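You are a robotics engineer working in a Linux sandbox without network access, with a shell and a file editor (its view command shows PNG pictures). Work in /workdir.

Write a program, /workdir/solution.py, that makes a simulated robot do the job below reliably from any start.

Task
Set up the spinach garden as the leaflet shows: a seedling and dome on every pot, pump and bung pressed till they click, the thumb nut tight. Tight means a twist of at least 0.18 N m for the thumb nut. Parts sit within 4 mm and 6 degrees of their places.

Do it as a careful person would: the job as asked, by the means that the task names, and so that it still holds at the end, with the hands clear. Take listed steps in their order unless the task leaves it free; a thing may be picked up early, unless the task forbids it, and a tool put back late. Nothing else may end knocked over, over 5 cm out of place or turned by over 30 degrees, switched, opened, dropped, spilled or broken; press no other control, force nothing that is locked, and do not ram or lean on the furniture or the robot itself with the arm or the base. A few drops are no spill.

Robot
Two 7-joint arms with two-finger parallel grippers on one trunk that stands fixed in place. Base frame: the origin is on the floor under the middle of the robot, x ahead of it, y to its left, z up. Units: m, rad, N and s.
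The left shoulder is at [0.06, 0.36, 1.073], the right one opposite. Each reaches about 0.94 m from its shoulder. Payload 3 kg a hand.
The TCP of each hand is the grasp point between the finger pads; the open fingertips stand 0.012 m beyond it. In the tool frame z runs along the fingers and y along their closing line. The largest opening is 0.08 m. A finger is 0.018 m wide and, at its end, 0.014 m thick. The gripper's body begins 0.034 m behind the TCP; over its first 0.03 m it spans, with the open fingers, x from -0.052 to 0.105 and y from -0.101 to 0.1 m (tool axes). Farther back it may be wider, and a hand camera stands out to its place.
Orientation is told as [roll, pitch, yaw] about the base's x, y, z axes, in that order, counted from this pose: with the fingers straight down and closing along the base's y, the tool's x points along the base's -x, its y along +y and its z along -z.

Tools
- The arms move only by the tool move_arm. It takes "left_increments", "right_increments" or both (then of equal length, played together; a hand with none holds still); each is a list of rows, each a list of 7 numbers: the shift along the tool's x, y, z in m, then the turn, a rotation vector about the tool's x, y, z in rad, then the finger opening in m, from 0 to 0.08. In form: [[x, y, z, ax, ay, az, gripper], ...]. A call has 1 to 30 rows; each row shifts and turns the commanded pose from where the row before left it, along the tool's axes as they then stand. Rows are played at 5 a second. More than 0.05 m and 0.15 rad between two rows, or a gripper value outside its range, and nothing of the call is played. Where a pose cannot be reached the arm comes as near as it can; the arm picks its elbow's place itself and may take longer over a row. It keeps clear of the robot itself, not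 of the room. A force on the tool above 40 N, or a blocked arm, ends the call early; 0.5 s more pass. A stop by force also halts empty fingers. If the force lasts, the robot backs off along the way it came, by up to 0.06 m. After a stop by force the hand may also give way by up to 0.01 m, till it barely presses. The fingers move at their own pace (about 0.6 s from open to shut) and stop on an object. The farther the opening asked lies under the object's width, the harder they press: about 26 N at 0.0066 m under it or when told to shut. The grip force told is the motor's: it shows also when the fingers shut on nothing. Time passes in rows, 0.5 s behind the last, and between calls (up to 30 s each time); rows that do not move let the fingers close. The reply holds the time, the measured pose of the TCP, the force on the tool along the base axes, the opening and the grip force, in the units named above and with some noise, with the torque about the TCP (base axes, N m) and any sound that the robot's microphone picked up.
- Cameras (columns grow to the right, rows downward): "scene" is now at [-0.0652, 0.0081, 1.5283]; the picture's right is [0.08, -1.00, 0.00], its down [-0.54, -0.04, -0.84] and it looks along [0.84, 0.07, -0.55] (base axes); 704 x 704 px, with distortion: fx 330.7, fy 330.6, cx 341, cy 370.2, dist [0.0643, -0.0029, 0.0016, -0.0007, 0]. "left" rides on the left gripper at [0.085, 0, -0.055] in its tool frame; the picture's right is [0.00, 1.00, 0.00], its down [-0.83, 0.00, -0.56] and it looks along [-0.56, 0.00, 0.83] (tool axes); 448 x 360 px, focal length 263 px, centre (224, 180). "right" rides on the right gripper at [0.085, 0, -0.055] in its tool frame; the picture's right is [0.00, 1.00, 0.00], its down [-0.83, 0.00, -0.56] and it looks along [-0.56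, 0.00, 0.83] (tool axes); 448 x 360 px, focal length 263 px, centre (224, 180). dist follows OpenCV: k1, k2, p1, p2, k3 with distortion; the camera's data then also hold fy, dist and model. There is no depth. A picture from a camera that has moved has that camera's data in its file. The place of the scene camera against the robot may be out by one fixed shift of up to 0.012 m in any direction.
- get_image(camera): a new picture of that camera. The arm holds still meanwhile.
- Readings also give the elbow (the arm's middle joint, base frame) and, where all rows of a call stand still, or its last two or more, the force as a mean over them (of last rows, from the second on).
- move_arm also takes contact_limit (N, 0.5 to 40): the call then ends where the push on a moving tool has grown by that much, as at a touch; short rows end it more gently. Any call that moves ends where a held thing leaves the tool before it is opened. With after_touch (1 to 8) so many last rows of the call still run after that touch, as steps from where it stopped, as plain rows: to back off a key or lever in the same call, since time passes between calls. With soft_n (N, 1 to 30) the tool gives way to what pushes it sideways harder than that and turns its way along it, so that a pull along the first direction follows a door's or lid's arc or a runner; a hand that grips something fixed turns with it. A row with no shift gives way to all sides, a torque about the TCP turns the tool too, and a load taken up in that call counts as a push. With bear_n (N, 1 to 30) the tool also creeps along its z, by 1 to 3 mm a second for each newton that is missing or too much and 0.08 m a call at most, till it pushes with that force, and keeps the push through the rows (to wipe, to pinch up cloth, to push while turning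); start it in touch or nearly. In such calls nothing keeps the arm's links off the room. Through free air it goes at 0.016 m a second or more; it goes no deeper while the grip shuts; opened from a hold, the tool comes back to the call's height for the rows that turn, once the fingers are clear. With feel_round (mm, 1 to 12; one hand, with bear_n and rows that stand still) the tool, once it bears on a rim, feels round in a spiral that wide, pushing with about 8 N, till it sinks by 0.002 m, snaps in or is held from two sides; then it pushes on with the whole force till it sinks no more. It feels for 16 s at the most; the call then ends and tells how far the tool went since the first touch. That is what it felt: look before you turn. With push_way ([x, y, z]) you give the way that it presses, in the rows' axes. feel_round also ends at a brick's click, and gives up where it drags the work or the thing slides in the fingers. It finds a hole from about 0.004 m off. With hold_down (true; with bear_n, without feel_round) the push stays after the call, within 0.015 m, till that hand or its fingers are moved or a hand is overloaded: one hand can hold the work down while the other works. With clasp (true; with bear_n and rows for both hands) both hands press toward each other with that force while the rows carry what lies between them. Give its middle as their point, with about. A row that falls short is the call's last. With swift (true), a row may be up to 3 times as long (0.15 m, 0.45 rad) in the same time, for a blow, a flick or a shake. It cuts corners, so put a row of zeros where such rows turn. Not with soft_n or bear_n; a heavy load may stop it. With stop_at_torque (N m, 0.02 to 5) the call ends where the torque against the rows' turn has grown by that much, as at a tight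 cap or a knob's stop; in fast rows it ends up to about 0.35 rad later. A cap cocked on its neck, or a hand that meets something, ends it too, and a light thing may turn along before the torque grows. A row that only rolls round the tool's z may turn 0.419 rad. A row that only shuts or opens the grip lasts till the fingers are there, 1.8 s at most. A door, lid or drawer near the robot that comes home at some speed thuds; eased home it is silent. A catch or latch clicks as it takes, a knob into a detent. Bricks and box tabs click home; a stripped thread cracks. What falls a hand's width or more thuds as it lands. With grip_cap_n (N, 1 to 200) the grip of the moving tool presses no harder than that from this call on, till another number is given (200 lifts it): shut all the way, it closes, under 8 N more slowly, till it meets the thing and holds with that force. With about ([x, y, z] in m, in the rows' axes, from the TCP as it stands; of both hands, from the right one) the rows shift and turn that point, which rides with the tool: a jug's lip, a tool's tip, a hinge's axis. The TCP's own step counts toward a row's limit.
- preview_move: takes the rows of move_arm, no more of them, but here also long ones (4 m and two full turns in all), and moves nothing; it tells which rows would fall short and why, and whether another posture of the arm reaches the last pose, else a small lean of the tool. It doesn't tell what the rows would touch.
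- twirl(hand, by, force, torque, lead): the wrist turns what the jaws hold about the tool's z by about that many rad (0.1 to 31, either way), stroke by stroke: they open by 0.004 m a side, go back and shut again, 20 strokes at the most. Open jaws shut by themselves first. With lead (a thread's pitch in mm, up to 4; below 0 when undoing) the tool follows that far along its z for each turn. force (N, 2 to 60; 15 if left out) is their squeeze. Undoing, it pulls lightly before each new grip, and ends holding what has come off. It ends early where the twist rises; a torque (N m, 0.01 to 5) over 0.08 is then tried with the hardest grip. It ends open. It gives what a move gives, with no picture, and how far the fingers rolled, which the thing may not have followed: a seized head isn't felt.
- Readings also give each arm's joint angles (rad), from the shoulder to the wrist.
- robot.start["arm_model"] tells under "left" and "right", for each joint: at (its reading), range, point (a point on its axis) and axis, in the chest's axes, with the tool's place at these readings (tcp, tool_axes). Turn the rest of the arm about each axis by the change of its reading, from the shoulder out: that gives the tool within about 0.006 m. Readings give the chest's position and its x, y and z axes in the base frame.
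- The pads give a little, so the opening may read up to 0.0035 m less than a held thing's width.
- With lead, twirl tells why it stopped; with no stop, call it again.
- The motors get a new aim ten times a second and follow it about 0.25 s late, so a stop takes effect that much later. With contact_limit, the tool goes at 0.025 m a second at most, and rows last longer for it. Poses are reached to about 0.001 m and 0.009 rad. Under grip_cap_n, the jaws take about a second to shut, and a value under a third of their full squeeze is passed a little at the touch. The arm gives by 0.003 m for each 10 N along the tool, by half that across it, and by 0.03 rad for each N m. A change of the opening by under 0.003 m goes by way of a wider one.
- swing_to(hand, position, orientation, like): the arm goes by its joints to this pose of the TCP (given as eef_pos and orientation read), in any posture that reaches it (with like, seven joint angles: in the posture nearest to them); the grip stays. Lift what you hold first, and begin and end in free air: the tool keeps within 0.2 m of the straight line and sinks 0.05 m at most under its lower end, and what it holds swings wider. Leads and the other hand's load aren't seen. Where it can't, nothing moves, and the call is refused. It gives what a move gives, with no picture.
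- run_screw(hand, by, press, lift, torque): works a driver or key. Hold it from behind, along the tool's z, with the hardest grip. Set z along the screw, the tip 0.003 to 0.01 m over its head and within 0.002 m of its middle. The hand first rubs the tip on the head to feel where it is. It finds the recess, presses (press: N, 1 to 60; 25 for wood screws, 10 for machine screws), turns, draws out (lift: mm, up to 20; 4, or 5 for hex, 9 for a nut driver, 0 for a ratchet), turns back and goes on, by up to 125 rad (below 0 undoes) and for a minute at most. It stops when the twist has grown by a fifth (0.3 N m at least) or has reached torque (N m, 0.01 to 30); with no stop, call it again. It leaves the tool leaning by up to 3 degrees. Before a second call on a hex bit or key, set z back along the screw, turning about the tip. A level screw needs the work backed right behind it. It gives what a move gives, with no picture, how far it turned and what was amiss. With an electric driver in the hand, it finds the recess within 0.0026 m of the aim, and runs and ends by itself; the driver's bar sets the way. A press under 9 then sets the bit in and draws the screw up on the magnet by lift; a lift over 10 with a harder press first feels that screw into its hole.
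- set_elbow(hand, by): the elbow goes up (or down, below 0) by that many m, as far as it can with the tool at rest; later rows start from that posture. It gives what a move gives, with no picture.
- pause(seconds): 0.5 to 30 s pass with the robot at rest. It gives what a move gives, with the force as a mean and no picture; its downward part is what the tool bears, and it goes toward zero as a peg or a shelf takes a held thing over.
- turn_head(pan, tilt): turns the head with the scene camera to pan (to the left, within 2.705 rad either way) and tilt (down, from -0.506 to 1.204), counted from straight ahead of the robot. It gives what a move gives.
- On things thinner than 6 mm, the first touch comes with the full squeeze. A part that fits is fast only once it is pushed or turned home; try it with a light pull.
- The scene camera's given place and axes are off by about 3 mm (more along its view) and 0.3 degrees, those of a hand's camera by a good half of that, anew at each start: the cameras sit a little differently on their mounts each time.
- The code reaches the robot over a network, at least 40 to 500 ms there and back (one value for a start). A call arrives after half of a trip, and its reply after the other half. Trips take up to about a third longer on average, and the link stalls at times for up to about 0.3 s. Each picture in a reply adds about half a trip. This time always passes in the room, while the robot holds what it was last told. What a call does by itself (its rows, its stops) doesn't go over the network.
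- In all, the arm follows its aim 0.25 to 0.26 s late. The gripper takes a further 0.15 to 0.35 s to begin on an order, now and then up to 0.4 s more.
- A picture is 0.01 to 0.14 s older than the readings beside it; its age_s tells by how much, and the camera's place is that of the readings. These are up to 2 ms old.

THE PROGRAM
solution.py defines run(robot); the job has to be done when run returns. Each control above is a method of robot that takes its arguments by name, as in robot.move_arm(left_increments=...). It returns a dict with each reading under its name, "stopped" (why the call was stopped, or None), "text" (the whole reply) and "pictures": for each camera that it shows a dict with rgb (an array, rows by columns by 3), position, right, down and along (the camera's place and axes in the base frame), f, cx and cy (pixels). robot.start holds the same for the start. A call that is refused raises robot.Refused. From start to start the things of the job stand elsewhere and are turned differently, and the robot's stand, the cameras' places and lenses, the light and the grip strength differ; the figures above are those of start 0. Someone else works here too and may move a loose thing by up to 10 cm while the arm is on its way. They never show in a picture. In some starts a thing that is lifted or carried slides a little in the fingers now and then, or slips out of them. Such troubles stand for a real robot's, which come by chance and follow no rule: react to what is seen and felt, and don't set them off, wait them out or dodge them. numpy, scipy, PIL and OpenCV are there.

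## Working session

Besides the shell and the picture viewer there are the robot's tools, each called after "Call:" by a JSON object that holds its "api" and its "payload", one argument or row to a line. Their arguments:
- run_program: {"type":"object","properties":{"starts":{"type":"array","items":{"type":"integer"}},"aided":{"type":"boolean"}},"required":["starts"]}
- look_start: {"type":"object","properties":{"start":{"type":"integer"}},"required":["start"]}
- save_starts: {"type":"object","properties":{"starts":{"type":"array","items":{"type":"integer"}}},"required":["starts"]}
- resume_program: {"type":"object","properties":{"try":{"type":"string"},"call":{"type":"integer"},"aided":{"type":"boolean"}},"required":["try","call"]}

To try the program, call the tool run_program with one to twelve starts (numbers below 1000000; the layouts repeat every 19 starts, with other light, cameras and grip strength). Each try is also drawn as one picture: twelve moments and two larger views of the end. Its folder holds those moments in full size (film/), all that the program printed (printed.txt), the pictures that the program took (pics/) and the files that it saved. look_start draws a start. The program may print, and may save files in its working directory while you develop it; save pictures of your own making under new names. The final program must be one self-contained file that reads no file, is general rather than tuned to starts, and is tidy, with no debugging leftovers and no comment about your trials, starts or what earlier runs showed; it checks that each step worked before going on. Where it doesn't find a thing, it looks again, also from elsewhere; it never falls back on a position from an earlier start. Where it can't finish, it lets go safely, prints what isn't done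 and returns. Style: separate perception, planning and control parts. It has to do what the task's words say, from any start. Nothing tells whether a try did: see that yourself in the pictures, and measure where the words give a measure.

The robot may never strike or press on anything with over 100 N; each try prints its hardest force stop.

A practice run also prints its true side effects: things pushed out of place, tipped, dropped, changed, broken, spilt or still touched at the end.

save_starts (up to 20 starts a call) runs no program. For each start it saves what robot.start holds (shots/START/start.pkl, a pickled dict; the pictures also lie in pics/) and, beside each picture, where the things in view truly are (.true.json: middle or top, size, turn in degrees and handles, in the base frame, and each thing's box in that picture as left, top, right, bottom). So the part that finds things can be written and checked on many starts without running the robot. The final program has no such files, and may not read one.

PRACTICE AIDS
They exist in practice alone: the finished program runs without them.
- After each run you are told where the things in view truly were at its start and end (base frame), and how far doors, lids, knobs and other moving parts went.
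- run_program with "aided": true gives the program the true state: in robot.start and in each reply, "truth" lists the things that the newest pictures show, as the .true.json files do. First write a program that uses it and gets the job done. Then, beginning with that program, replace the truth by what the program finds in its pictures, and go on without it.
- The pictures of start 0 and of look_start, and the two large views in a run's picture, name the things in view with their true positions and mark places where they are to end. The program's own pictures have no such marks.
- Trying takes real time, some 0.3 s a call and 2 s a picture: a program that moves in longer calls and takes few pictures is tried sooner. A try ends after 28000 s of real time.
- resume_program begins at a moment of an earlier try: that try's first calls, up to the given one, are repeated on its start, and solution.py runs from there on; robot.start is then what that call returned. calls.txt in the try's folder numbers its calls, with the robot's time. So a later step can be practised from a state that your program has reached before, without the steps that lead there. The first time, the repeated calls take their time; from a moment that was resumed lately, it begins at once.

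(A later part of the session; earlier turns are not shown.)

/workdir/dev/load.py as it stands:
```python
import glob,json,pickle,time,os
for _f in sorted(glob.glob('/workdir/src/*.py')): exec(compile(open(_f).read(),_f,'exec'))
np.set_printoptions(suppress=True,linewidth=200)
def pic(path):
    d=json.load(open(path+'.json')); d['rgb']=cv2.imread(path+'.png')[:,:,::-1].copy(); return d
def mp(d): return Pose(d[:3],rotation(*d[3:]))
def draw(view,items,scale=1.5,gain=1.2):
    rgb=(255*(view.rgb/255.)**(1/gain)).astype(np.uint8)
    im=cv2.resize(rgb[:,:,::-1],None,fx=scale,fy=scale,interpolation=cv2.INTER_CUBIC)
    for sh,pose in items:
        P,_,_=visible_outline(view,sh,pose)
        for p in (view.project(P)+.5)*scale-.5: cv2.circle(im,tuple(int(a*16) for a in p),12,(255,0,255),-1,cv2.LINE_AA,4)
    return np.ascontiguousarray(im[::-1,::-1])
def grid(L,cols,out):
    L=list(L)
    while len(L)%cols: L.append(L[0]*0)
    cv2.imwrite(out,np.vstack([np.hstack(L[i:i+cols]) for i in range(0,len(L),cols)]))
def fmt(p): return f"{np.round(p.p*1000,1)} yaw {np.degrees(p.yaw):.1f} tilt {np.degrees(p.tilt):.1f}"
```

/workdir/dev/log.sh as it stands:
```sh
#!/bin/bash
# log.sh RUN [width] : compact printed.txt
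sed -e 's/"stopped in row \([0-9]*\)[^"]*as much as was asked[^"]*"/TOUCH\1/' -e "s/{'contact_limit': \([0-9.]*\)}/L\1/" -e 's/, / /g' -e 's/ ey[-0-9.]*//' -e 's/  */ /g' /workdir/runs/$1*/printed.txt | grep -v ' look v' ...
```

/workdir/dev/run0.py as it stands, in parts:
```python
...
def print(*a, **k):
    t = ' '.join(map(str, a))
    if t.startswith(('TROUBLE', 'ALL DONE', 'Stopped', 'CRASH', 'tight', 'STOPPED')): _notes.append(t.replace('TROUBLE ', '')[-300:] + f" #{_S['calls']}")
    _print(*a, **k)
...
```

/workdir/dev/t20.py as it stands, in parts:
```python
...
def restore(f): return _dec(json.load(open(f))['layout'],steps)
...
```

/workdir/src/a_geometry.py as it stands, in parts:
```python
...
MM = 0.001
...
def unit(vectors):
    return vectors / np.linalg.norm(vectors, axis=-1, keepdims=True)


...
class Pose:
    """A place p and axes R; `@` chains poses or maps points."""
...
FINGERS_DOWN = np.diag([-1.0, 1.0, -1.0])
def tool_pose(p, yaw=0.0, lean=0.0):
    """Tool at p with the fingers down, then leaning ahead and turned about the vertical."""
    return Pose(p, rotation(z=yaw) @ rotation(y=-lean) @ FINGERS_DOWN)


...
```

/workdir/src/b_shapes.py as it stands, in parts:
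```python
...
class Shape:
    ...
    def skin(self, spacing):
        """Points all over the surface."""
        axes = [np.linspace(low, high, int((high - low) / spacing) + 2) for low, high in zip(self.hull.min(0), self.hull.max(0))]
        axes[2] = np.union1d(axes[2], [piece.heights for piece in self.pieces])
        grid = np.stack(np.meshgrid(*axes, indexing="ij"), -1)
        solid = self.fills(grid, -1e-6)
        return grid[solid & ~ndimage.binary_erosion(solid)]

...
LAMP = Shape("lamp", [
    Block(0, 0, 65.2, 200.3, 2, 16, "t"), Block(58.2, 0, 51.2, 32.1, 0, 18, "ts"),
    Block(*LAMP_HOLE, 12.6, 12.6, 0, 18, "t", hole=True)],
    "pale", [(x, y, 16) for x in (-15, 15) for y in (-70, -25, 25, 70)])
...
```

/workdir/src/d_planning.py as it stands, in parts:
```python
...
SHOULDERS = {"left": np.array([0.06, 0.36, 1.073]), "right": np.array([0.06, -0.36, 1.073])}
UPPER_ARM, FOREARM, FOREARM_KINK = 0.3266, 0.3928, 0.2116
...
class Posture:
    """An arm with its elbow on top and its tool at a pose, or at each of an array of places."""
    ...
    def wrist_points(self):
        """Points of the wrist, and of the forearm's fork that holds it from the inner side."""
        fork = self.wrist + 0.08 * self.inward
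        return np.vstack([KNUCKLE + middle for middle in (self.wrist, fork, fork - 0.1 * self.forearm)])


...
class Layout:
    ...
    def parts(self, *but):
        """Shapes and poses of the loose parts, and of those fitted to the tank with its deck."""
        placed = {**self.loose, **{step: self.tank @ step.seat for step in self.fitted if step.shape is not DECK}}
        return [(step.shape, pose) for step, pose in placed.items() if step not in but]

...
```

View /workdir/runs/047_start201/film.png

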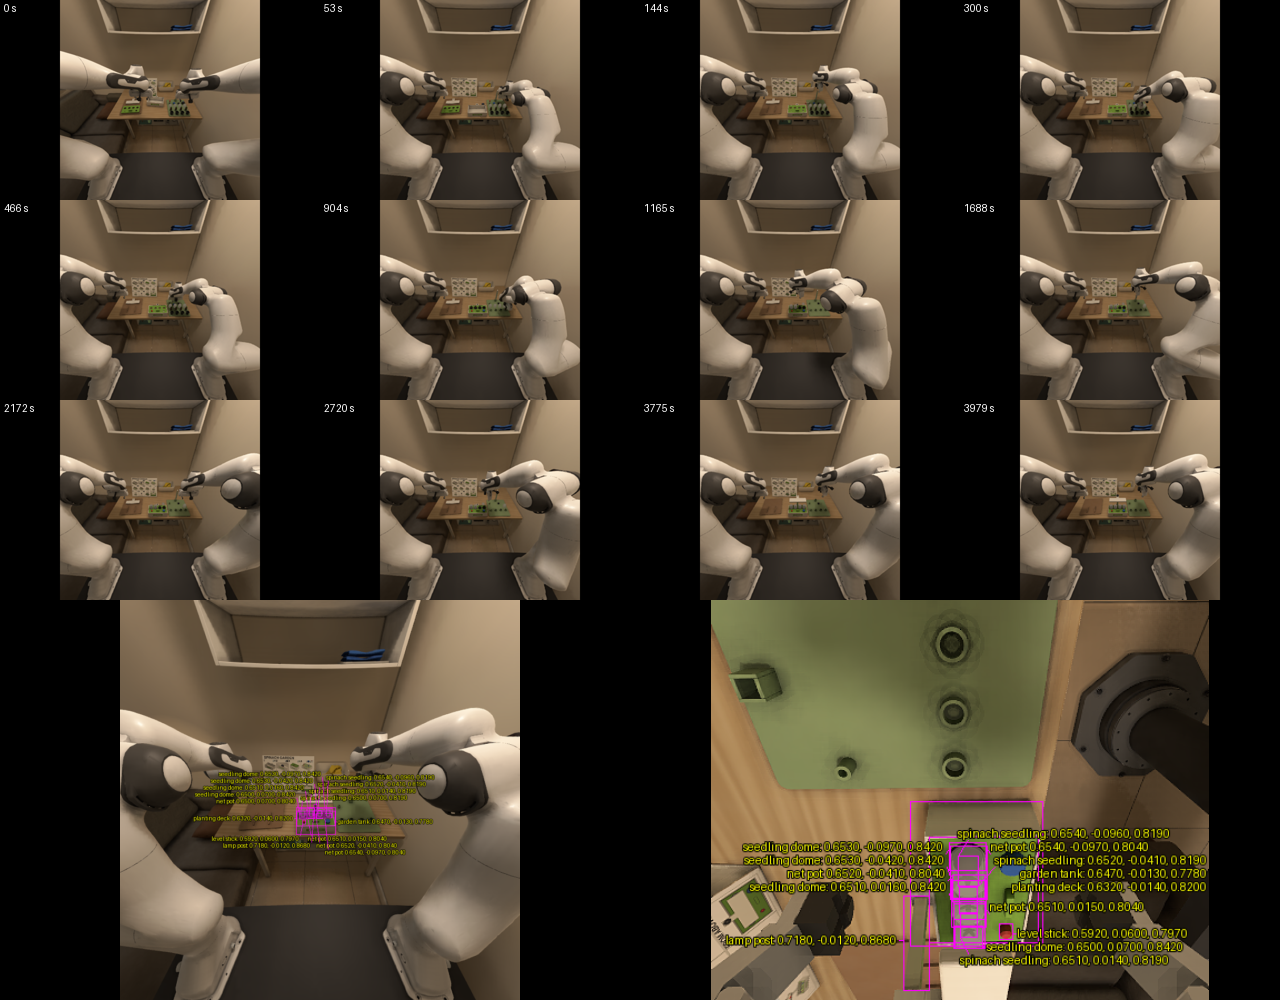

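```bash
cd /workdir; for r in 033_start112 043_start5 046_start131; do echo "== $r"; grep -h -B4 'leant on' runs/$r/printed.txt | grep -v '^    ' | cut -c1-300 | head -8; done; echo; for d in runs/04[67]_*; do echo -n "$(basename $d) "; grep -h ' r ' $d/printed.txt | grep -o 'ey-[0-9.]*' | sort | uniq -c | tail -3 | tr -s ' \n' ' '; echo; done; sed -n 192,215p src/b_shapes.py
```

```text
== 033_start112
  #249 t482.3 r 1 {'grip_cap_n': 10} p[751.8, -150.2, 770.8] o[-0.007, -0.298, -3.094] F[0.07, 0.1, -0.09] M[0.02, 0.02, -0.03] w41.1/7.7 ey-0.31 
  #250 look v250r tool-reading [-0.46  0.01 -0.16] [ 0.7  0.3 -0.5]
  #251 t483.7 r 2  p[752.1, -150.2, 786.1] o[-0.007, -0.298, -3.094] F[0.3, -0.4, 0.3] M[0.02, -0.01, -0.03] w41.1/7.8 ey-0.31 
  #252 t489.5 r 30  p[707.7, -263.7, 822.6] o[-0.026, 0.646, -3.063] F[-0.2, 0.2, 0.0] M[0.0, -0.03, 0.02] w41.1/7.8 ey-0.49 ['the right forearm leant on something, up to 24 N', 'stops so far: 1', 'stopped in row 20 (right hand): the arm was blocked (forearm on something outside); the commanded pose
TROUBLE dome 4 the right arm did not get where it was sent (stopped in row 20 (right hand): the arm was blocked (forearm on something outside); the commanded pose is now the measured one)
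  #253 t490.5 r 2  p[707.5, -263.3, 823.8] o[-0.028, 0.646, -3.065] F[0.4, 0.2, 0.5] M[0.0, 0.05, -0.04] w41.1/7.7 ey-0.49 ['the right forearm leant on something, up to 23 N', 'stops so far: 2', 'stopped in row 2 (right hand): the arm was blocked; the commanded pose is now the measured one']
TROUBLE dome 4 the right arm did not get where it was sent (stopped in row 2 (right hand): the arm was blocked; the commanded pose is now the measured one)
  #254 t491.6 r 2  p[707.4, -264.4, 843.1] o[-0.028, 0.644, -3.065] F[-0.7, 0.3, -0.3] M[0.0, 0.0, 0.01] w41.1/8.1 ey-0.48 ['the right forearm leant on something, up to 12 N', 'stops so far: 2']
== 043_start5
  #454 t993.8 l 2  p[876.6, 342.7, 779.6] o[-0.005, -0.22, 0.002] F[0.0, 0.2, -2.1] M[-0.01, -0.04, 0.0] w31.9/28.1 ey0.35 q[0.1, 0.7, -0.0] 
  #455 look v455l tool-reading [ 0.23  0.42 -0.11] [ 1.1  0.1 -0.4]
  #456 t997.6 l 12  p[825.5, 76.3, 809.5] o[-0.004, -0.222, -0.003] F[-0.63, 0.12, 0.18] M[0.0, 0.01, 0.0] w46.0/0.0 ey0.24 q[0.0, 0.8, 0.4] ['the left forearm leant on something, up to 8 N']
--
TROUBLE lamp it does not go in
  #535 t1099.2 l 1  p[689.9, 2.4, 1005.0] o[0.0, -0.546, -0.094] F[-0.2, -0.2, -1.7] M[-0.04, -0.02, -0.01] w32.0/27.6 ey0.24 q[-0.3, 0.4, 0.7] 
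-- set_down #535
  #536 t1102.9 l 24  p[877.3, 104.1, 800.9] o[-0.003, -0.546, -0.082] F[0.2, 0.4, 0.1] M[-0.05, -0.02, 0.03] w32.0/26.9 ey0.25 q[-0.1, 0.4, 0.4] ['the left forearm leant on something, up to 20 N', 'stops so far: 1', 'stopped in row 13 (left hand): the arm was blocked (forearm on something outside); 
== 046_start131
-- hover #354 [-0.28 -0.3  -0.  ] z 17 w 28.8 part [ 749.4 -183.3  748. ] y6.6 t0.0 [False, 0, 0]
  #355 t658.8 r 22  p[750.4, -185.3, 826.9] o[-0.003, -0.3, -0.276] F[0.12, 0.11, -0.47] M[-0.03, -0.01, -0.01] w43.1/0.0 ey-0.15 q[0.9, 0.6, 0.1] ['the right forearm leant on something, up to 6 N']

046_start126  17 ey-0.36 14 ey-0.38 1 ey-0.39 
046_start127  5 ey-0.35 16 ey-0.36 15 ey-0.38 
046_start128  3 ey-0.36 10 ey-0.37 5 ey-0.38 
046_start129  15 ey-0.35 12 ey-0.37 3 ey-0.38 
046_start130  1 ey-0.30 5 ey-0.34 12 ey-0.36 
046_start131  2 ey-0.35 2 ey-0.36 4 ey-0.37 
046_start132  4 ey-0.37 8 ey-0.38 3 ey-0.39 
046_start133  12 ey-0.34 5 ey-0.35 11 ey-0.36 
046_start134  7 ey-0.35 6 ey-0.36 9 ey-0.37 
046_start135  8 ey-0.35 8 ey-0.36 11 ey-0.37 
046_start136  16 ey-0.35 4 ey-0.36 5 ey-0.38 
046_start137  6 ey-0.35 10 ey-0.36 10 ey-0.37 
047_start200  2 ey-0.38 2 ey-0.43 3 ey-0.44 
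047_start201  2 ey-0.39 1 ey-0.41 2 ey-0.47 
047_start202  3 ey-0.34 7 ey-0.35 1 ey-0.36 
047_start203  1 ey-0.37 1 ey-0.40 3 ey-0.41 
047_start204  5 ey-0.35 7 ey-0.36 1 ey-0.40 
047_start205  1 ey-0.31 1 ey-0.33 6 ey-0.34 
047_start206  2 ey-0.42 1 ey-0.47 1 ey-0.48 
047_start207  5 ey-0.41 6 ey-0.42 1 ey-0.47 

# The room: the height of the table, the x of its front edge, and the y that the hand must keep to the wall.
TABLE, TABLE_FRONT, WALL = 0.74, 0.535, -0.565
# Heights over the table at which the kit is laid out.
TRAY_LEVEL, DECK_LEVEL, LAMP_LEVEL = 8 * MM, 16 * MM, 8 * MM


@functools.cache
def hand_shape(opening, spare=0):
    """The gripper with its camera in the tool frame; all but the fingers wider by `spare` mm each side."""
    half = opening / MM / 2
    fingers = [Block(0, side * (half + out), depth, width, low, high) for side in (-1, 1)
               for out, depth, width, low, high in ((7, 18, 14, -7, 12), (14, 20, 20, -20, -7), (22, 20, 22, -34, -20))]
    body = [Block(x, 0, depth + 2 * spare, width + 2 * spare, low, high) for x, depth, width, low, high in (
        (0, 44, 204, -150, -34), (-41, 24, 38, -84, -44), (88, 36, 32, -82, -44), (50, 60, 16, -95, -62))]
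    return Shape("hand", fingers + body + [Round(0, 0, 46, 46, -150, -100), Round(0, 0, 55, 55, -250, -150)])


def hand_points(opening, spare=0):
    return hand_shape(round(opening, 3), spare).skin(4 * MM)


# A joint of the wrist, about its middle.
KNUCKLE = 0.06 * np.vstack([ring(np.sin(a), -np.cos(a), 24) for a in np.linspace(0.15, 2.4, 10)])
```

```bash
cd /workdir/dev; sed -n 125,148p ../src/b_shapes.py; cat t20.py | head -20; cat > t22.py <<'EOF'
from t20 import *
import re,glob
for run,tools in (('047_start207',[((.766,-.197,.826),-.08,.3),((.766,-.197,.808),-.08,.3),((.766,-.197,.765),-.08,.3),((.766,-.197,.765),0,0)]),('046_start131',[((.750,-.185,.827),-.276,.3)])):
    lay=restore(f'/workdir/runs/{run}/state_thumbnut.json')
    lay=lay[0] if isinstance(lay,tuple) else getattr(lay,'layout',lay)
    print(lay.tank.p,lay.tank.yaw)
    L=[p@s.skin(3*MM) for s,p in lay.parts() if s is LAMP][0]; print(L.min(0),L.max(0))
    for p,y,l in tools:
        T=tool_pose(p,y,l); P=Posture('right',T); W=P.wrist_points()
        d=np.linalg.norm(W[:,None]-L,axis=2); i,j=np.unravel_index(d.argmin(),d.shape)
        print(p,'wrist',P.wrist.round(3),'inward',P.inward.round(2),'bend',round(float(P.bend),2),'min d',d.min().round(3),W[i].round(3),L[j].round(3))
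EOF
python3 t22.py; grep -E '^  #(70[3-9]|71[0-9]|72[0-9]|73[0-9]) |^--|TROUBLE|tank' ../runs/047_start207/printed.txt | sed -n '/#703/,/#735/p' | cut -c1-175 | grep -v look
```

```text
TANK_PIECES = [
    Block(0, 0, 144, 242, 0, RIM_HEIGHT, "ts"), Block(0, 0, 136.2, 234.2, LEDGE_HEIGHT, RIM_HEIGHT, "t", hole=True),
    Block(0, 0, 127, 225, 8, LEDGE_HEIGHT, hole=True),
    Block(*SOCKET, 30.2, 30.2, 0, RIM_HEIGHT, "t"), Block(*SOCKET, 18.7, 18.7, 20, RIM_HEIGHT, "t", hole=True)]
TANK = Shape("tank", TANK_PIECES + [
    Block(*CRADLE, 37.4, 47.3, 8, 16, "t"), Block(*CRADLE, 31.7, 41.7, 8, 16, hole=True)],
    "pale", [(x, y, RIM_HEIGHT) for x in (-70, 70) for y in (-90, -30, 30, 90)])


def deck_pieces(z, edges):
    holes = [(*hole, 17) for hole in POT_HOLES] + [(*STICK_HOLE, 5.5), (*BUNG_HOLE, 12.6)]
    return ([Block(0, 0, 134, 232.2, z, z + 8, edges)]
            + [Round(x, y, r, r, z, z + 8, "t", hole=True) for x, y, r in holes]
            + [Block(*DECK_HANDLE, 11.4, 43, z + 8, z + 27.7)])


DECK_SPOTS = [(x, y) for x in (-58, -12, 55) for y in (-104, -52, 0, 52, 104)]
DECK = Shape("deck", deck_pieces(0, "t"), "green", [(*spot, 8) for spot in DECK_SPOTS])
GARDEN = Shape("tank with its deck", TANK_PIECES + deck_pieces(LEDGE_HEIGHT, ""), "green",
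               [(*spot, DECK_TOP) for spot in DECK_SPOTS])
LAMP = Shape("lamp", [
    Block(0, 0, 65.2, 200.3, 2, 16, "t"), Block(58.2, 0, 51.2, 32.1, 0, 18, "ts"),
    Block(*LAMP_HOLE, 12.6, 12.6, 0, 18, "t", hole=True)],
    "pale", [(x, y, 16) for x in (-15, 15) for y in (-70, -25, 25, 70)])
from t8 import *
import re
src=open('hooks.py').read()
exec(src[src.index('def _dec'):src.index('def _save')])
def restore(f): return _dec(json.load(open(f))['layout'],steps)
if __name__=='__main__':
    lay=restore('/workdir/runs/041_start7/state_bung.json'); s=steps[3]
    print('tank',fmt(lay.tank),'tray',fmt(lay.tray),[ (o.name,fmt(p)) for o,p in lay.loose.items() if apart(p,lay.home(o))>.003])
    part=Pose((.795,-.187,.7671),rotation(y=np.pi)); lay.loose[s]=part
    print([fmt(l.tank) for l in lay.roomier()],[fmt(l.tank) for l in lay.roomier(s)])
    R=lay.relief(s); G=plan_grasp(s,part,R); print(tool_angles(G.tool),G.tool.p,awkwardness('right',G.tool,G.opening,R))
    grip=squared_grip(s.handling,G.point,G.tool,part); print(list(ways_to_rest(s,G,grip)))
    t=time.time()
    try: L,pl,rest=plan_setting_down(s,G,grip,lay); print(fmt(L.tank),fmt(pl),fmt(rest),tool_angles(pl@grip.inverse()))
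    except Trouble as e: print(e)
    print(time.time()-t)
[ 0.6467164  -0.00172799  0.74000004] 0.04177503097932249
[ 0.62894571 -0.10235858  0.94140004] [0.74998854 0.10038423 0.95940004]
(0.766, -0.197, 0.826) wrist [ 0.628 -0.228  1.001] inward [-0.38  0.91 -0.14] bend 0.41 min d 0.016 [ 0.625 -0.107  0.965] [ 0.637 -0.102  0.957]
(0.766, -0.197, 0.808) wrist [ 0.628 -0.229  0.983] inward [-0.39  0.91 -0.14] bend 0.38 min d 0.012 [ 0.627 -0.105  0.961] [ 0.637 -0.102  0.957]
(0.766, -0.197, 0.765) wrist [ 0.629 -0.231  0.94 ] inward [-0.41  0.9  -0.15] bend 0.33 min d 0.015 [ 0.625 -0.11   0.948] [ 0.637 -0.102  0.947]
(0.766, -0.197, 0.765) wrist [ 0.68  -0.217  0.972] inward [-0.22  0.97  0.  ] bend 0.79 min d 0.001 [ 0.701 -0.1    0.947] [ 0.7   -0.1    0.947]
[0.64693804 0.00581287 0.73999971] 0.041888354350088176
[ 0.62915608 -0.09481879  0.94139971] [0.75021123 0.10793017 0.95939971]
(0.75, -0.185, 0.827) wrist [ 0.618 -0.214  1.007] inward [-0.48  0.85 -0.22] bend 0.44 min d 0.024 [ 0.618 -0.108  0.965] [ 0.638 -0.095  0.957]
  #703 t2211.7 r 13  p[757.6, -156.7, 999.6] o[-0.005, -0.002, 0.047] F[-0.23, 0.64, 0.23] M[0.02, -0.01, 0.02] w42.9/0.0 ey-0.26 q[0.2, 1.2, 0.1] ['heard: thud']
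TROUBLE thumb nut DROPPED at 0.54
  #704 t2212.9 r 1  p[756.7, -155.5, 1030.6] o[-0.005, -0.002, 0.049] F[0.4, 0.6, -0.8] M[-0.01, -0.03, 0.01] w42.9/0.1 ey-0.26 q[0.2, 1.2, 0.1] 
-- hover #704 [0.11 0.   0.  ] z 17 w 28.8 part [ 821.6 -303.   748. ] y6.4 t0.0 [False, 0, 0]
  #705 t2217.0 r 14  p[820.2, -303.6, 823.7] o[-0.005, 0.0, 0.108] F[0.27, 0.24, -0.43] M[0.01, 0.03, -0.05] w42.9/0.0 ey-0.30 q[0.3, 1.0, -0.2] 
-- hunt #706
  #707 t2222.1 r 15  p[670.1, -197.9, 1061.0] o[-0.002, 0.002, 0.007] F[-0.36, 0.36, -0.03] M[-0.01, 0.02, -0.02] w80.2/0.1 ey-0.29 q[0.1, 1.1, 0.2] 
-- hover #708 [-0.08 -0.3   0.  ] z 17 w 28.8 part [ 765.9 -196.9  748. ] y6.4 t0.0 [False, 0, 0]
  #709 t2227.4 r 12  p[764.0, -196.6, 826.0] o[-0.002, -0.301, -0.08] F[0.3, 0.13, -0.03] M[0.03, 0.0, -0.03] w42.8/0.0 ey-0.25 q[0.2, 0.4, 0.2] 
  #711 t2231.1 r 3  p[767.1, -207.4, 808.3] o[0.007, -0.319, -0.089] F[-0.5, -0.4, 0.3] M[-0.02, 0.0, 0.01] w42.8/0.1 ey-0.25 q[0.2, 0.3, 0.2] ['the right forearm leant on som
TROUBLE thumb nut the right arm did not get where it was sent (stopped in row 3 (right hand): the arm was blocked (forearm on something outside); the commanded pose is now the
  #712 t2232.8 r 3  p[766.8, -207.5, 897.9] o[0.005, -0.318, -0.087] F[0.2, -0.1, -0.5] M[-0.01, 0.01, -0.01] w42.8/0.0 ey-0.26 q[0.2, 0.5, 0.2] ['hardest press of base, trunk
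-- hover #712 [-0.08 -0.3   0.  ] z 17 w 28.8 part [ 766.2 -197.   748. ] y6.4 t0.0 [False, 0, 0]
  #713 t2235.4 r 6  p[765.5, -197.1, 825.9] o[0.003, -0.302, -0.089] F[-0.02, 0.2, -0.11] M[-0.01, 0.02, 0.03] w42.8/0.0 ey-0.25 q[0.2, 0.4, 0.2] ['hardest press of base, trun
  #715 t2237.9 r 3  p[770.2, -197.8, 792.5] o[0.003, -0.311, -0.087] F[-0.5, -0.1, -0.2] M[0.01, 0.02, -0.04] w42.8/0.1 ey-0.25 q[0.2, 0.4, 0.2] ['the right forearm leant on s
TROUBLE thumb nut the right arm did not get where it was sent (out of reach)
  #716 t2239.9 r 3  p[766.2, -196.6, 894.2] o[-0.002, -0.3, -0.082] F[1.2, 0.5, 0.3] M[-0.01, 0.01, 0.02] w42.8/0.0 ey-0.26 q[0.1, 0.5, 0.3] ['the right forearm leant on somet
-- hover #716 [-0.08 -0.3   0.  ] z 17 w 28.8 part [ 766.8 -196.9  748. ] y6.4 t0.0 [False, 0, 0]
  #717 t2242.4 r 6  p[764.4, -196.7, 817.6] o[-0.004, -0.291, -0.08] F[0.12, 0.28, -0.58] M[0.0, 0.04, 0.02] w42.8/0.0 ey-0.25 q[0.2, 0.4, 0.2] ['hardest press of base, trunk 
  #719 t2245.2 r 3  p[767.9, -198.4, 784.7] o[0.002, -0.302, -0.087] F[0.1, -0.8, 0.4] M[-0.01, 0.07, -0.02] w42.8/0.0 ey-0.25 q[0.2, 0.3, 0.2] ['the right forearm leant on so
  #720 t2248.2 r 5 {'contact_limit': 3.0} p[771.1, -206.2, 786.8] o[0.011, -0.321, -0.095] F[0.6, 0.2, 0.1] M[-0.04, 0.0, 0.0] w42.8/0.0 ey-0.25 q[0.2, 0.3, 0.2] ['the right f
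TROUBLE thumb nut the fingers met something beside it
  #721 t2249.8 r 3  p[768.6, -209.1, 899.8] o[0.009, -0.318, -0.094] F[0.7, -0.3, -1.8] M[-0.01, -0.02, 0.0] w42.8/0.1 ey-0.26 q[0.1, 0.5, 0.3] ['the right forearm leant on so
  #722 t2255.5 r 22  p[674.9, -270.0, 1029.7] o[-0.005, -0.002, 1.569] F[-0.15, 0.11, 0.22] M[-0.02, 0.0, 0.04] w79.9/0.1 ey-0.33 q[0.0, 1.0, -1.4] ['hardest press of base, tr
-- hover #722 [ 1.29 -0.3   0.  ] z 17 w 28.8 part [ 766.4 -196.9  748. ] y6.4 t0.0 [False, 0, 0]
  #723 t2259.9 r 13  p[767.9, -196.4, 825.8] o[-0.002, -0.302, 1.288] F[0.17, 0.3, -0.67] M[0.02, 0.02, 0.01] w42.8/0.0 ey-0.31 q[0.4, 0.7, -1.4] ['hardest press of base, trun
  #725 t2262.7 r 3  p[767.3, -194.9, 785.1] o[-0.003, -0.302, 1.288] F[-0.6, 0.1, 1.0] M[-0.06, -0.01, 0.0] w42.8/0.1 ey-0.31 q[0.4, 0.6, -1.4] ['hardest press of base, trunk 
  #726 t2264.7 r 5 {'contact_limit': 3.0} p[767.3, -195.8, 765.5] o[-0.002, -0.302, 1.288] F[-0.1, -0.4, 0.0] M[-0.01, 0.01, 0.0] w42.8/0.0 ey-0.31 q[0.4, 0.6, -1.4] ['hardest
  #727 t2266.9 r 1 {'grip_cap_n': 200} p[767.2, -195.7, 765.4] o[-0.002, -0.302, 1.288] F[0.04, 0.0, 0.07] M[0.03, 0.01, -0.01] w28.7/38.9 ey-0.31 q[0.4, 0.6, -1.4] ['hardest 
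  #729 t2269.1 r 2  p[766.4, -195.8, 780.9] o[-0.002, -0.302, 1.288] F[0.1, 0.1, 0.0] M[-0.01, 0.02, 0.04] w28.7/38.8 ey-0.31 q[0.4, 0.6, -1.4] ['hardest press of base, trunk 
  #731 t2276.3 r 24  p[735.6, 3.2, 1020.8] o[0.002, -0.305, 0.039] F[-0.19, -0.15, 0.38] M[0.01, 0.03, -0.02] w28.7/39.3 ey-0.20 q[0.1, 0.8, 0.4] ['hardest press of base, trun
  #733 t2278.6 r 2  p[732.2, 1.6, 999.5] o[0.002, -0.305, 0.039] F[0.1, -0.1, 0.4] M[-0.01, 0.03, 0.02] w28.7/39.2 ey-0.20 q[0.1, 0.8, 0.4] ['hardest press of base, trunk or a
  #734 t2282.0 r 21 {'contact_limit': 3.0} p[731.6, 1.3, 985.4] o[0.002, -0.305, 0.039] F[0.2, 0.4, -0.1] M[-0.01, -0.02, 0.0] w28.7/38.7 ey-0.20 q[0.1, 0.8, 0.4] ['hardest pr
  #735 t2283.3 r 1  p[730.9, 0.5, 999.1] o[0.0, -0.304, 0.038] F[1.3, 0.3, -0.4] M[-0.04, 0.0, 0.0] w28.7/39.0 ey-0.20 q[0.1, 0.8, 0.4] ['hardest press of base, trunk or arm s
```

```bash
cd /workdir/dev; cat > t23.py <<'EOF'
from t8 import *
import re,glob,collections
def plane(side,T):
    P=Posture(side,T); w=P.wrist-SHOULDERS[side]; s=np.linalg.norm(w); ahead=unit(w*(1,1,0))
    up=np.arcsin(w[2]/s)+np.arccos(np.clip((s*s+UPPER_ARM**2-FOREARM**2)/(2*s*UPPER_ARM),-1,1))
    return SHOULDERS[side]+UPPER_ARM*(np.cos(up)*ahead+np.sin(up)*np.array([0,0,1])),P
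for d in sorted(glob.glob('/workdir/runs/046_*'))[:12]:
    o=collections.defaultdict(list); n=0
    for l in open(d+'/printed.txt'):
        n+='set_elbow' in l
        m=re.match(r'  #(\d+) t\S+ ([lr]) (\d+) .*?p(\[.*?\]) o(\[.*?\]).* ey(\S+)',l)
        if m and int(m[3])>=6:
            side={'l':'left','r':'right'}[m[2]]; T=Pose(np.array(eval(m[4]))/1000,Rotation.from_euler('xyz',eval(m[5])).as_matrix()@FINGERS_DOWN)
            e,P=plane(side,T); o[side].append((float(m[6])-e[1])/P.sideways[1])
    print(d[-3:],n,*[f"{s} {np.round(np.percentile(v,[0,5,50,95,100])*100)}" for s,v in o.items()])
EOF
python3 t23.py; grep -h set_elbow ../runs/047_start206/printed.txt | cut -c1-420 | head -3; grep -h -B1 set_elbow ../runs/047_start206/printed.txt | cut -c1-200 | head -3
```

```text
126 0 right [-3. -3. -1.  3.  4.] left [-2. -1.  0.  2.  2.]
127 0 right [-3. -3. -1.  3.  4.] left [-2. -2.  1.  3.  3.]
128 0 right [-2. -1.  1.  6.  6.] left [-2. -2. -0.  2.  3.]
129 0 right [-3. -2. -1.  3.  5.] left [-1. -1.  1.  3.  3.]
130 0 right [-3. -3.  0.  1.  1.] left [-1. -1.  1.  2.  2.]
131 1 right [-2. -2.  2.  7. 15.] left [-1. -1. -0.  2.  2.]
132 0 right [-3. -3. -0.  5.  5.] left [-1. -1.  0.  2.  3.]
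133 0 left [-1. -1.  1.  2.  2.] right [-2. -1.  2.  7.  9.]
134 0 right [-2. -1.  1.  6.  7.] left [-3. -2. -1.  2.  2.]
135 0 right [-2. -1.  1.  7.  7.] left [-1. -1.  0.  2.  2.]
136 0 right [-3. -2.  1.  4.  6.] left [-2. -2. -0.  2.  3.]
137 0 right [-1. -0.  3.  8.  9.] left [-2. -1.  1.  4.  4.]
  #124 t328.1 r set_elbow {'by': 0.1} p[634.6, 8.0, 806.8] o[0.002, -0.368, 1.573] F[-0.6, 0.0, -0.1] M[0.0, -0.03, -0.02] w39.6/34.7 ey-0.25 q[0.4, 0.5, -1.4] ['right hand out of reach, approached as far as the arm can: row 1', 'stops so far: 1']
  #126 t330.9 r set_elbow {'by': 0.1} p[634.2, 7.3, 791.8] o[0.004, -0.604, 1.565] F[0.4, -0.7, -0.5] M[0.01, -0.03, 0.01] w39.6/35.2 ey-0.27 q[0.8, 0.4, -1.8] ['right hand out of reach, approached as far as the arm can: row 1', 'stops so far: 1']
  #215 t517.2 r set_elbow {'by': 0.1} p[600.2, 15.1, 859.1] o[0.0, 0.452, 1.918] F[-0.5, -1.1, 0.2] M[-0.02, 0.0, 0.02] w22.0/0.1 ey-0.14 q[-0.2, 1.0, -1.1] ['right hand out of reach, approached as far as the arm can: row 1', 'stops so far: 1']
  #123 t326.5 r 5  p[634.4, 8.3, 806.8] o[-0.002, -0.367, 1.574] F[-0.5, 0.9, -0.8] M[-0.04, 0.01, 0.01] w39.6/34.7 ey-0.33 q[-0.2, 0.5, -1.0] ['stops so far: 1']
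  #124 t328.1 r set_elbow {'by': 0.1} p[634.6, 8.0, 806.8] o[0.002, -0.368, 1.573] F[-0.6, 0.0, -0.1] M[0.0, -0.03, -0.02] w39.6/34.7 ey-0.25 q[0.4, 0.5, -1.4] ['right hand out of reach, approached as
  #125 t329.8 r 5  p[634.3, 7.0, 791.6] o[0.004, -0.604, 1.565] F[0.37, 0.12, -0.77] M[-0.04, -0.01, -0.03] w39.6/34.6 ey-0.30 q[0.6, 0.4, -1.7] ['stops so far: 1']
```

```bash
cd /workdir; bash dev/log.sh 047_start206 190 | sed -n '/^ #5[1-9] /,/^ #80 /p' | cut -c1-190 | head -56;  bash dev/log.sh 047_start206 190 | sed -n '/^ #12[7-9] /,/^ #147 /p' | head -40
```

```text
 #52 t153.3 r 23 p[761.0 -162.3 855.2] o[0.005 0.426 -0.709] F[-0.3 -0.1 -0.2] M[0.02 0.01 0.0] w29.1/34.8 q[0.4 1.4 0.8] ['stops so far: 1']
 #53 t155.6 r 7 p[751.4 -134.4 834.9] o[-0.004 0.756 -1.466] F[0.0 0.0 -1.0] M[-0.01 0.0 0.01] w29.1/35.3 q[0.9 1.0 1.1] ['stops so far: 1']
 #54 t157.8 r 8 p[821.7 -54.8 801.6] o[-0.002 0.808 -1.573] F[-0.13 0.19 -0.71] M[-0.07 0.01 0.03] w29.1/35.1 q[0.9 1.0 1.3] ['stops so far: 1']
 #55 t162.4 r 30 L2 p[821.6 -55.1 776.6] o[-0.002 0.808 -1.573] F[-0.1 -0.2 0.2] M[0.0 0.02 0.0] w29.1/35.0 q[0.9 1.0 1.3] ['stops so far: 1' TOUCH19]
 #56 t163.7 r 1 {'grip_cap_n': 200} p[821.6 -55.1 776.5] o[-0.002 0.808 -1.573] F[-0.14 -0.01 0.14] M[-0.02 0.02 -0.04] w53.4/0.1 q[0.9 1.0 1.3] ['stops so far: 1']
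 #57 t165.0 r 3 p[821.3 -55.1 819.6] o[-0.003 0.808 -1.574] F[-0.4 -0.3 0.0] M[0.04 0.02 -0.01] w53.4/0.0 q[0.9 1.0 1.3] ['stops so far: 1']
-- hover #57 [3.14 0.32 0. ] z 44 w 9.8 part [822.5 -42.3 740.3] y-179.9 t1.1 [False 0 0]
 #58 t169.6 r 15 p[594.9 -0.4 840.4] o[-0.005 0.721 -0.747] F[1.3 0.0 -0.5] M[-0.01 -0.03 -0.03] w23.6/0.0 q[0.6 1.2 0.8] ['stops so far: 1']
 #59 t171.7 r 7 p[589.4 5.2 840.8] o[0.002 0.635 0.075] F[0.2 -0.6 0.0] M[0.03 0.01 -0.02] w23.6/0.0 q[0.1 1.6 0.4] ['stops so far: 1']
 #60 t174.0 r 8 p[583.5 12.0 836.9] o[-0.002 0.541 1.025] F[0.3 -0.5 0.1] M[-0.02 0.02 0.02] w23.6/0.1 q[-0.3 1.5 -0.2] ['stops so far: 1']
 #61 t176.7 r 10 p[575.7 18.8 837.2] o[-0.002 0.423 2.199] F[-0.1 -0.2 -0.1] M[0.0 0.01 0.01] w23.6/0.1 q[-0.8 0.9 -1.0] ['stops so far: 1']
 #62 t181.2 r 19 p[821.1 -43.3 817.3] o[0.002 0.323 -3.136] F[0.02 -0.13 0.19] M[-0.02 0.0 0.02] w23.6/0.0 q[-0.7 0.8 -2.4] ['stops so far: 1']
 fit pump: [822.2 -41.3 740.3] y179.7 t1.1 d[-0.3 1. -0. ] m0.34 v0.95
 search r7 0.1s pump: [822.1 -50.5 740.3] y179.4 t1.1 d[-0.4 -8.2 -0. ] m0.88 v0.94
 #64 t182.7 r 1 p[821.0 -50.5 805.7] o[0.002 0.324 3.131] F[0.0 0.2 0.6] M[-0.04 0.01 -0.03] w23.6/0.0 q[-0.7 0.7 -2.4] ['stops so far: 1']
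 #65 t184.9 r 6 L3.0 p[820.6 -49.9 784.4] o[0.002 0.323 3.131] F[-0.1 0.6 1.3] M[0.03 0.01 -0.01] w23.6/0.0 q[-0.7 0.7 -2.4] ['stops so far: 1' TOUCH6]
 #66 t186.2 r 1 {'grip_cap_n': 200} p[820.6 -49.9 784.6] o[0.002 0.323 3.131] F[-0.03 -0.09 0.27] M[0.01 0.02 -0.01] w9.0/34.9 q[-0.7 0.7 -2.4] ['stops so far: 1']
 fit pump: [821.3 -50.7 739.7] y-179.3 t0.0 d[-1.1 -0.2 -0.7] m0.84 v0.56
 #68 t187.6 r 2 p[820.4 -50.2 799.6] o[0.002 0.323 3.131] F[0.1 -0.4 0.9] M[0.01 0.01 -0.03] w0.1/24.5 q[-0.7 0.7 -2.4] ['stops so far: 1']
TROUBLE pump it slipped out of the fingers
 #69 t188.8 r 3 p[820.0 -50.9 899.4] o[0.002 0.323 3.131] F[-0.6 -0.6 0.1] M[0.04 -0.02 -0.01] w23.8/0.0 q[-0.7 0.8 -2.4] ['stops so far: 1']
-- hover #69 [3.13 0.32 0. ] z 44 w 9.8 part [822.1 -50.5 740.3] y179.4 t1.1 [False 0 0]
 #70 t191.4 r 7 p[820.6 -50.2 817.5] o[0.002 0.325 3.131] F[-0.09 -0.05 -0.39] M[0.03 0.0 -0.02] w23.8/0.1 q[-0.7 0.8 -2.4] ['stops so far: 1']
 fit pump: [822.1 -50. 740.3] y-176.3 t1.1 d[ 0. 0.5 -0. ] m0.42 v0.94
 search r7 0.1s pump: [821.8 -47.2 740.3] y-176.2 t1.1 d[-0.2 3.3 -0. ] m0.91 v0.94
 fallen1 pump: [821.8 -47.3 740.3] y-176.2 t1.1 d[-0. -0. -0.] m0.90 v0.94
 #72 t193.0 r 1 p[820.4 -47.6 805.4] o[-0.005 0.323 -3.075] F[-0.1 0.3 -1.3] M[0.02 -0.02 0.0] w23.8/0.1 q[-0.7 0.7 -2.5] ['stops so far: 1']
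 #73 t194.9 r 6 L3.0 p[820.7 -47.2 784.5] o[-0.005 0.323 -3.077] F[-1.1 0.7 -0.1] M[-0.02 0.01 -0.01] w23.8/0.2 q[-0.7 0.7 -2.5] ['stops so far: 1']
 #74 t196.2 r 1 {'grip_cap_n': 200} p[820.7 -47.1 784.8] o[-0.005 0.323 -3.077] F[0.03 -0.15 0.82] M[0.05 0.0 -0.01] w9.2/34.7 q[-0.7 0.7 -2.5] ['stops so far: 1']
 fit pump: [821.7 -47.6 740.6] y-176.3 t2.4 d[-0.2 -0.4 0.4] m0.92 v0.56
 #76 t197.5 r 2 p[820.5 -46.3 798.4] o[-0.005 0.321 -3.077] F[0.5 -0.1 -1.0] M[-0.02 0.02 -0.01] w9.2/35.3 q[-0.7 0.7 -2.5] ['stops so far: 1']
 rest 0.98 40
 #78 t203.4 r 22 p[669.0 -5.2 876.5] o[0.0 0.307 1.353] F[1.1 -1.0 -0.8] M[-0.02 -0.03 -0.01] w9.1/35.2 q[-0.4 1.3 -0.6] ['stops so far: 1']
 #79 t207.6 r 16 p[612.4 14.1 877.8] o[0.0 0.304 -0.049] F[-0.04 0.04 -0.01] M[-0.06 -0.01 0.0] w0.0/26.8 q[0.1 1.2 0.6] ['stops so far: 1' 'stopped in row 16 (right hand): the held thing le
TROUBLE pump it slipped out of the fingers
 #80 t209.0 r 1 p[612.4 14.1 908.4] o[0.0 0.304 -0.049] F[-0.9 0.2 -0.6] M[0.01 0.05 -0.05] w23.9/0.0 q[0.1 1.3 0.6] ['stops so far: 1']
 #127 t335.6 r 30 L2 p[634.7 6.7 766.4] o[0.002 -0.606 1.566] F[0.0 -0.1 -0.3] M[0.03 -0.03 0.01] w39.6/34.9 q[0.8 0.4 -1.9] ['stops so far: 1' TOUCH20]
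 #128 t336.9 r 1 {'grip_cap_n': 200} p[634.7 6.7 766.4] o[0.002 -0.606 1.566] F[0.21 -0.13 0.14] M[0.02 0.01 -0.01] w53.7/0.1 q[0.8 0.4 -1.9] ['stops so far: 1']
 #129 t338.2 r 3 p[633.7 5.3 808.6] o[0.002 -0.604 1.565] F[-0.7 0.5 0.4] M[0.04 0.02 0.01] w53.7/0.1 q[0.8 0.5 -1.8] ['stops so far: 1']
-- hover #129 [ 1.57 -0. -0. ] z 44 w 9.8 part [634.3 7.4 740. ] y89.7 t0.0 [False 0 0]
 #130 t340.2 r 6 p[634.7 6.0 816.8] o[0.003 -0.107 1.565] F[0.0 -0.6 -0.2] M[0.0 0.02 0.03] w23.6/0.0 q[0.3 0.7 -1.2] ['stops so far: 1']
 #131 t341.7 r 4 p[634.5 6.4 817.3] o[0.0 -0.004 1.566] F[-0.06 -0.21 0.0] M[0.03 0.0 -0.01] w23.6/0.1 q[0.2 0.7 -1.1] ['stops so far: 1']
 fit pump: [634.5 4.1 740. ] y90.2 t0.0 d[ 0.2 -3.3 0. ] m0.73 v1.00
 search r7 0.1s pump: [634.6 3.9 740. ] y89.9 t0.0 d[ 0.2 -3.5 -0. ] m0.77 v1.00
 #133 t343.2 r 1 p[634.5 3.2 804.4] o[0.0 0.005 1.576] F[0.0 -0.3 -0.5] M[-0.01 0.0 0.01] w23.6/0.1 q[0.2 0.7 -1.1] ['stops so far: 1']
 #134 t345.1 r 6 L3.0 p[634.5 3.1 783.5] o[0.0 0.002 1.571] F[1.0 -0.1 0.7] M[-0.01 -0.02 -0.02] w23.6/0.0 q[0.2 0.7 -1.1] ['stops so far: 1']
 #135 t346.3 r 1 {'grip_cap_n': 200} p[634.4 3.1 783.5] o[0.0 0.002 1.571] F[-0.4 0.13 -0.1] M[-0.01 0.0 -0.01] w9.0/34.9 q[0.2 0.7 -1.1] ['stops so far: 1']
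 fit pump: [634.3 4.1 740.3] y89.6 t0.0 d[0.1 0.6 0.9] m0.95 v0.56
 #137 t347.8 r 2 p[634.5 3.3 799.0] o[0.0 0.002 1.571] F[0.2 -0.5 -0.1] M[-0.05 -0.01 -0.02] w10.2/0.1 q[0.2 0.7 -1.1] ['stops so far: 1']
 #138 t349.0 r 3 p[634.4 3.2 798.8] o[0.0 0.002 1.571] F[-0.21 -0.03 0.17] M[0.02 -0.04 0.02] w0.1/27.3 q[0.2 0.7 -1.1] ['stops so far: 1' 'stopped in row 3 (right hand): the held thing left
TROUBLE pump it slipped out of the fingers
 #139 t350.2 r 3 p[633.8 3.4 899.8] o[0.0 0.002 1.571] F[-0.5 -0.6 -0.6] M[0.05 -0.02 0.03] w24.1/0.0 q[0.1 0.9 -1.1] ['stops so far: 1']
-- hover #139 [ 1.57 -0. -0. ] z 44 w 9.8 part [634.6 3.9 740. ] y89.9 t0.0 [False 0 0]
 #140 t352.4 r 7 p[634.7 3.4 817.2] o[0.0 0.002 1.571] F[0.33 0.28 -0.35] M[0.0 0.03 0.02] w24.1/0.1 q[0.2 0.7 -1.1] ['stops so far: 1']
 fit pump: [633.1 3.9 740. ] y89.2 t0.0 d[-1.5 -0. -0. ] m0.45 v1.00
 search r7 0.1s pump: [630.2 3.9 740. ] y89.5 t0.0 d[-4.3 -0. -0. ] m0.94 v1.00
 fallen1 pump: [630.2 3.9 740. ] y89.5 t0.0 d[-0. -0. -0.] m0.94 v1.00
 #142 t353.7 r 1 p[629.8 3.2 804.7] o[0.0 0.002 1.564] F[-0.5 0.9 0.1] M[-0.01 -0.01 0.03] w24.1/0.0 q[0.2 0.7 -1.1] ['stops so far: 1']
 #143 t355.6 r 6 L3.0 p[630.2 3.4 784.0] o[0.0 0.002 1.562] F[-0.2 0.0 -1.4] M[0.01 0.0 0.01] w24.1/0.1 q[0.2 0.7 -1.1] ['stops so far: 1']
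 #144 t356.9 r 1 {'grip_cap_n': 200} p[630.2 3.3 784.0] o[0.0 0.002 1.564] F[-0.29 -0.06 0.11] M[0.04 -0.02 0.02] w9.0/34.9 q[0.2 0.7 -1.1] ['stops so far: 1']
 fit pump: [630.2 4.1 740.5] y89.3 t0.0 d[0. 0.4 1. ] m0.91 v0.57
 #146 t358.3 r 2 p[630.1 3.0 798.0] o[0.0 0.002 1.562] F[0.6 -0.3 -0.2] M[0.03 0.02 -0.03] w9.0/34.7 q[0.2 0.7 -1.1] ['stops so far: 1']
 rest 0.98 41
-- move_tank #147 [644.3 6.9 740. ] y-2.9 t0.0
 #148 t362.5 r 15 p[674.1 -263.1 869.4] o[0.0 0.0 1.574] F[0.02 0.14 -0.35] M[0.02 -0.04 -0.01] w9.0/35.1 q[0.2 0.7 -1.5] ['stops so far: 1']
 #149 t368.1 l 23 p[789.7 0.7 866.2] o[-0.002 -0.173 -0.052] F[0.01 -0.19 -0.59] M[0.01 0.02 0.02] w79.9/0.1 q[-0.2 0.9 0.5] ['stops so far: 1']
 fit tank: [829.8 -1.9 740. ] y-3.0 t0.0 d[0. 0. 0.] m0.92 v0.69
 search r7 0.2s tank: [829.8 -1.9 740. ] y-3.0 t0.0 d[0. 0. 0.] m0.92 v0.69
 #151 t369.6 l 1 p[790.5 1.4 837.5] o[-0.002 -0.174 -0.051] F[-0.6 -0.8 1.8] M[0.0 0.0 0.01] w79.9/0.1 q[-0.2 0.9 0.5] ['stops so far: 1']
 #152 t371.6 l 7 L3.0 p[789.9 1.0 809.0] o[-0.002 -0.173 -0.052] F[1.0 -0.6 0.4] M[0.0 -0.01 0.0] w79.9/0.0 q[-0.2 0.9 0.5] ['stops so far: 1']
 #153 t376.3 l 20 p[604.0 9.2 807.4] o[-0.002 0.004 -0.054] F[-0.5 -0.9 -0.1] M[0.05 -0.02 -0.02] w79.9/0.1 q[-0.1 0.7 0.6] ['stops so far: 1']
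 #154 t377.2 l 1 {'grip_cap_n': 200} p[604.1 9.2 807.6] o[-0.003 0.002 -0.054] F[0.15 -0.1 -0.19] M[-0.02 -0.03 0.01] w79.9/0.0 q[-0.1 0.7 0.6] ['stops so far: 1']
 #155 t378.3 l 2 p[604.3 7.9 865.3] o[-0.003 0.002 -0.054] F[0.2 0.6 0.2] M[0.01 -0.01 0.0] w79.9/0.0 q[-0.1 0.8 0.6] ['stops so far: 1']
 #156 t380.4 l 7 p[594.4 7.2 958.8] o[0.003 -0.003 0.002] F[-0.25 -0.09 -0.15] M[0.01 -0.01 -0.02] w79.9/0.2 q[-0.1 0.9 0.6] ['stops so far: 1']
 fit tank: [644.2 6.3 740. ] y-2.8 t0.0 d[-0.1 -0.5 0. ] m0.71 v1.00
 search r7 0.3s tank: [648.1 6.2 740. ] y-2.8 t0.0 d[ 3.8 -0.7 0. ] m0.91 v1.00
```

```bash
cd /workdir; grep -B2 -A3 DROPPED runs/047_start202/printed.txt | grep -A5 -B2 'bung DROPPED' | cut -c1-200 | head -8;  grep -B2 -A6 'stick DROPPED' runs/047_start204/printed.txt | cut -c1-200 | head -10; cd dev; ls ../runs/047_start202/v20[0-9]*.png ../runs/047_start204/v1[34][0-9]*.png | xargs -n1 basename | tr '\n' ' '; python3 - <<'EOF'
import cv2,glob,numpy as np
f=sorted(glob.glob('../runs/047_start202/v*.png')); a=[x for x in f if int(x[-8:-5])>197][:3]
f=sorted(glob.glob('../runs/047_start204/v*.png')); a+=[x for x in f if int(x[-8:-5])>135][:3]
im=[cv2.imread(x) for x in a]; cv2.imwrite('../tmp/a.png',np.vstack([np.hstack(im[:3]),np.hstack(im[3:])]))
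EOF
```

```text
    rest 0.88 25
  #197 t384.6 r 19  p[613.0, -64.9, 857.9] o[0.0, -0.004, 0.002] F[-0.7, -0.15, -0.11] M[0.01, 0.0, -0.01] w47.6/0.0 ey-0.24 q[0.1, 0.7, 0.4] 
TROUBLE bung DROPPED at 0.95
  #198 t385.5 r 2  p[614.1, -64.3, 899.7] o[-0.002, -0.004, 0.004] F[0.2, -0.3, 0.9] M[-0.02, 0.01, -0.03] w47.6/0.1 ey-0.25 q[0.1, 0.8, 0.4] 
-- hover #198 [-0.  0.  0.] z 22 w 33.4 part [ 822.6 -241.2  748. ] y-0.0 t0.0 [False, 0, 0]
  #199 t389.1 r 14  p[822.4, -241.4, 824.4] o[0.0, -0.002, 0.004] F[0.46, -0.14, -0.38] M[0.02, 0.01, 0.0] w47.6/0.1 ey-0.30 q[0.1, 1.0, 0.1] 
--
Not done: bung, pot 1, pot 2, pot 3, pot 4, seedling 1, seedling 2, seedling 3, seedling 4, dome 1, dome 2, dome 3, dome 4, post, lamp, thumb nut
    rest 1.0 21
  #135 t354.7 r 18  p[612.2, 57.1, 895.8] o[0.007, -0.145, 0.03] F[-0.58, 0.09, 0.1] M[0.02, 0.0, 0.02] w32.9/0.0 ey-0.22 q[-0.2, 0.7, 0.7] 
TROUBLE level stick DROPPED at 0.98
  #136 t355.7 r 1  p[612.3, 55.3, 926.4] o[0.004, -0.146, 0.03] F[0.3, -1.0, -1.1] M[0.01, 0.04, -0.02] w32.9/0.0 ey-0.22 q[-0.2, 0.8, 0.7] 
-- hover #136 [ 0.16 -0.15 -0.  ] z 64 w 18.4 part [ 805.5 -174.1  748. ] y9.2 t0.0 [False, 0, 0]
  #137 t359.9 r 16  p[804.8, -176.3, 843.4] o[0.002, -0.148, 0.16] F[0.16, -0.12, -0.23] M[0.02, 0.04, 0.02] w32.9/0.2 ey-0.29 q[-0.1, 0.8, 0.1] 
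   TRUE level stick [0.695, 0.052, 0.756] -7.0 85
  #138 look v138r tool-reading [-0.22  0.1   0.  ] [-0.3 -1.8  0. ]
    fit level stick: [ 809.3 -172.8  748. ] y9.2 t0.0 d[ 3.8  1.3 -0. ] m0.08 v0.69
--
v200r.png v202r.png v204r.png v206r.png v208r.png v132r.png v134r.png v138r.png v140r.png v142r.png v144r.png v146r.png v148r.png 
```

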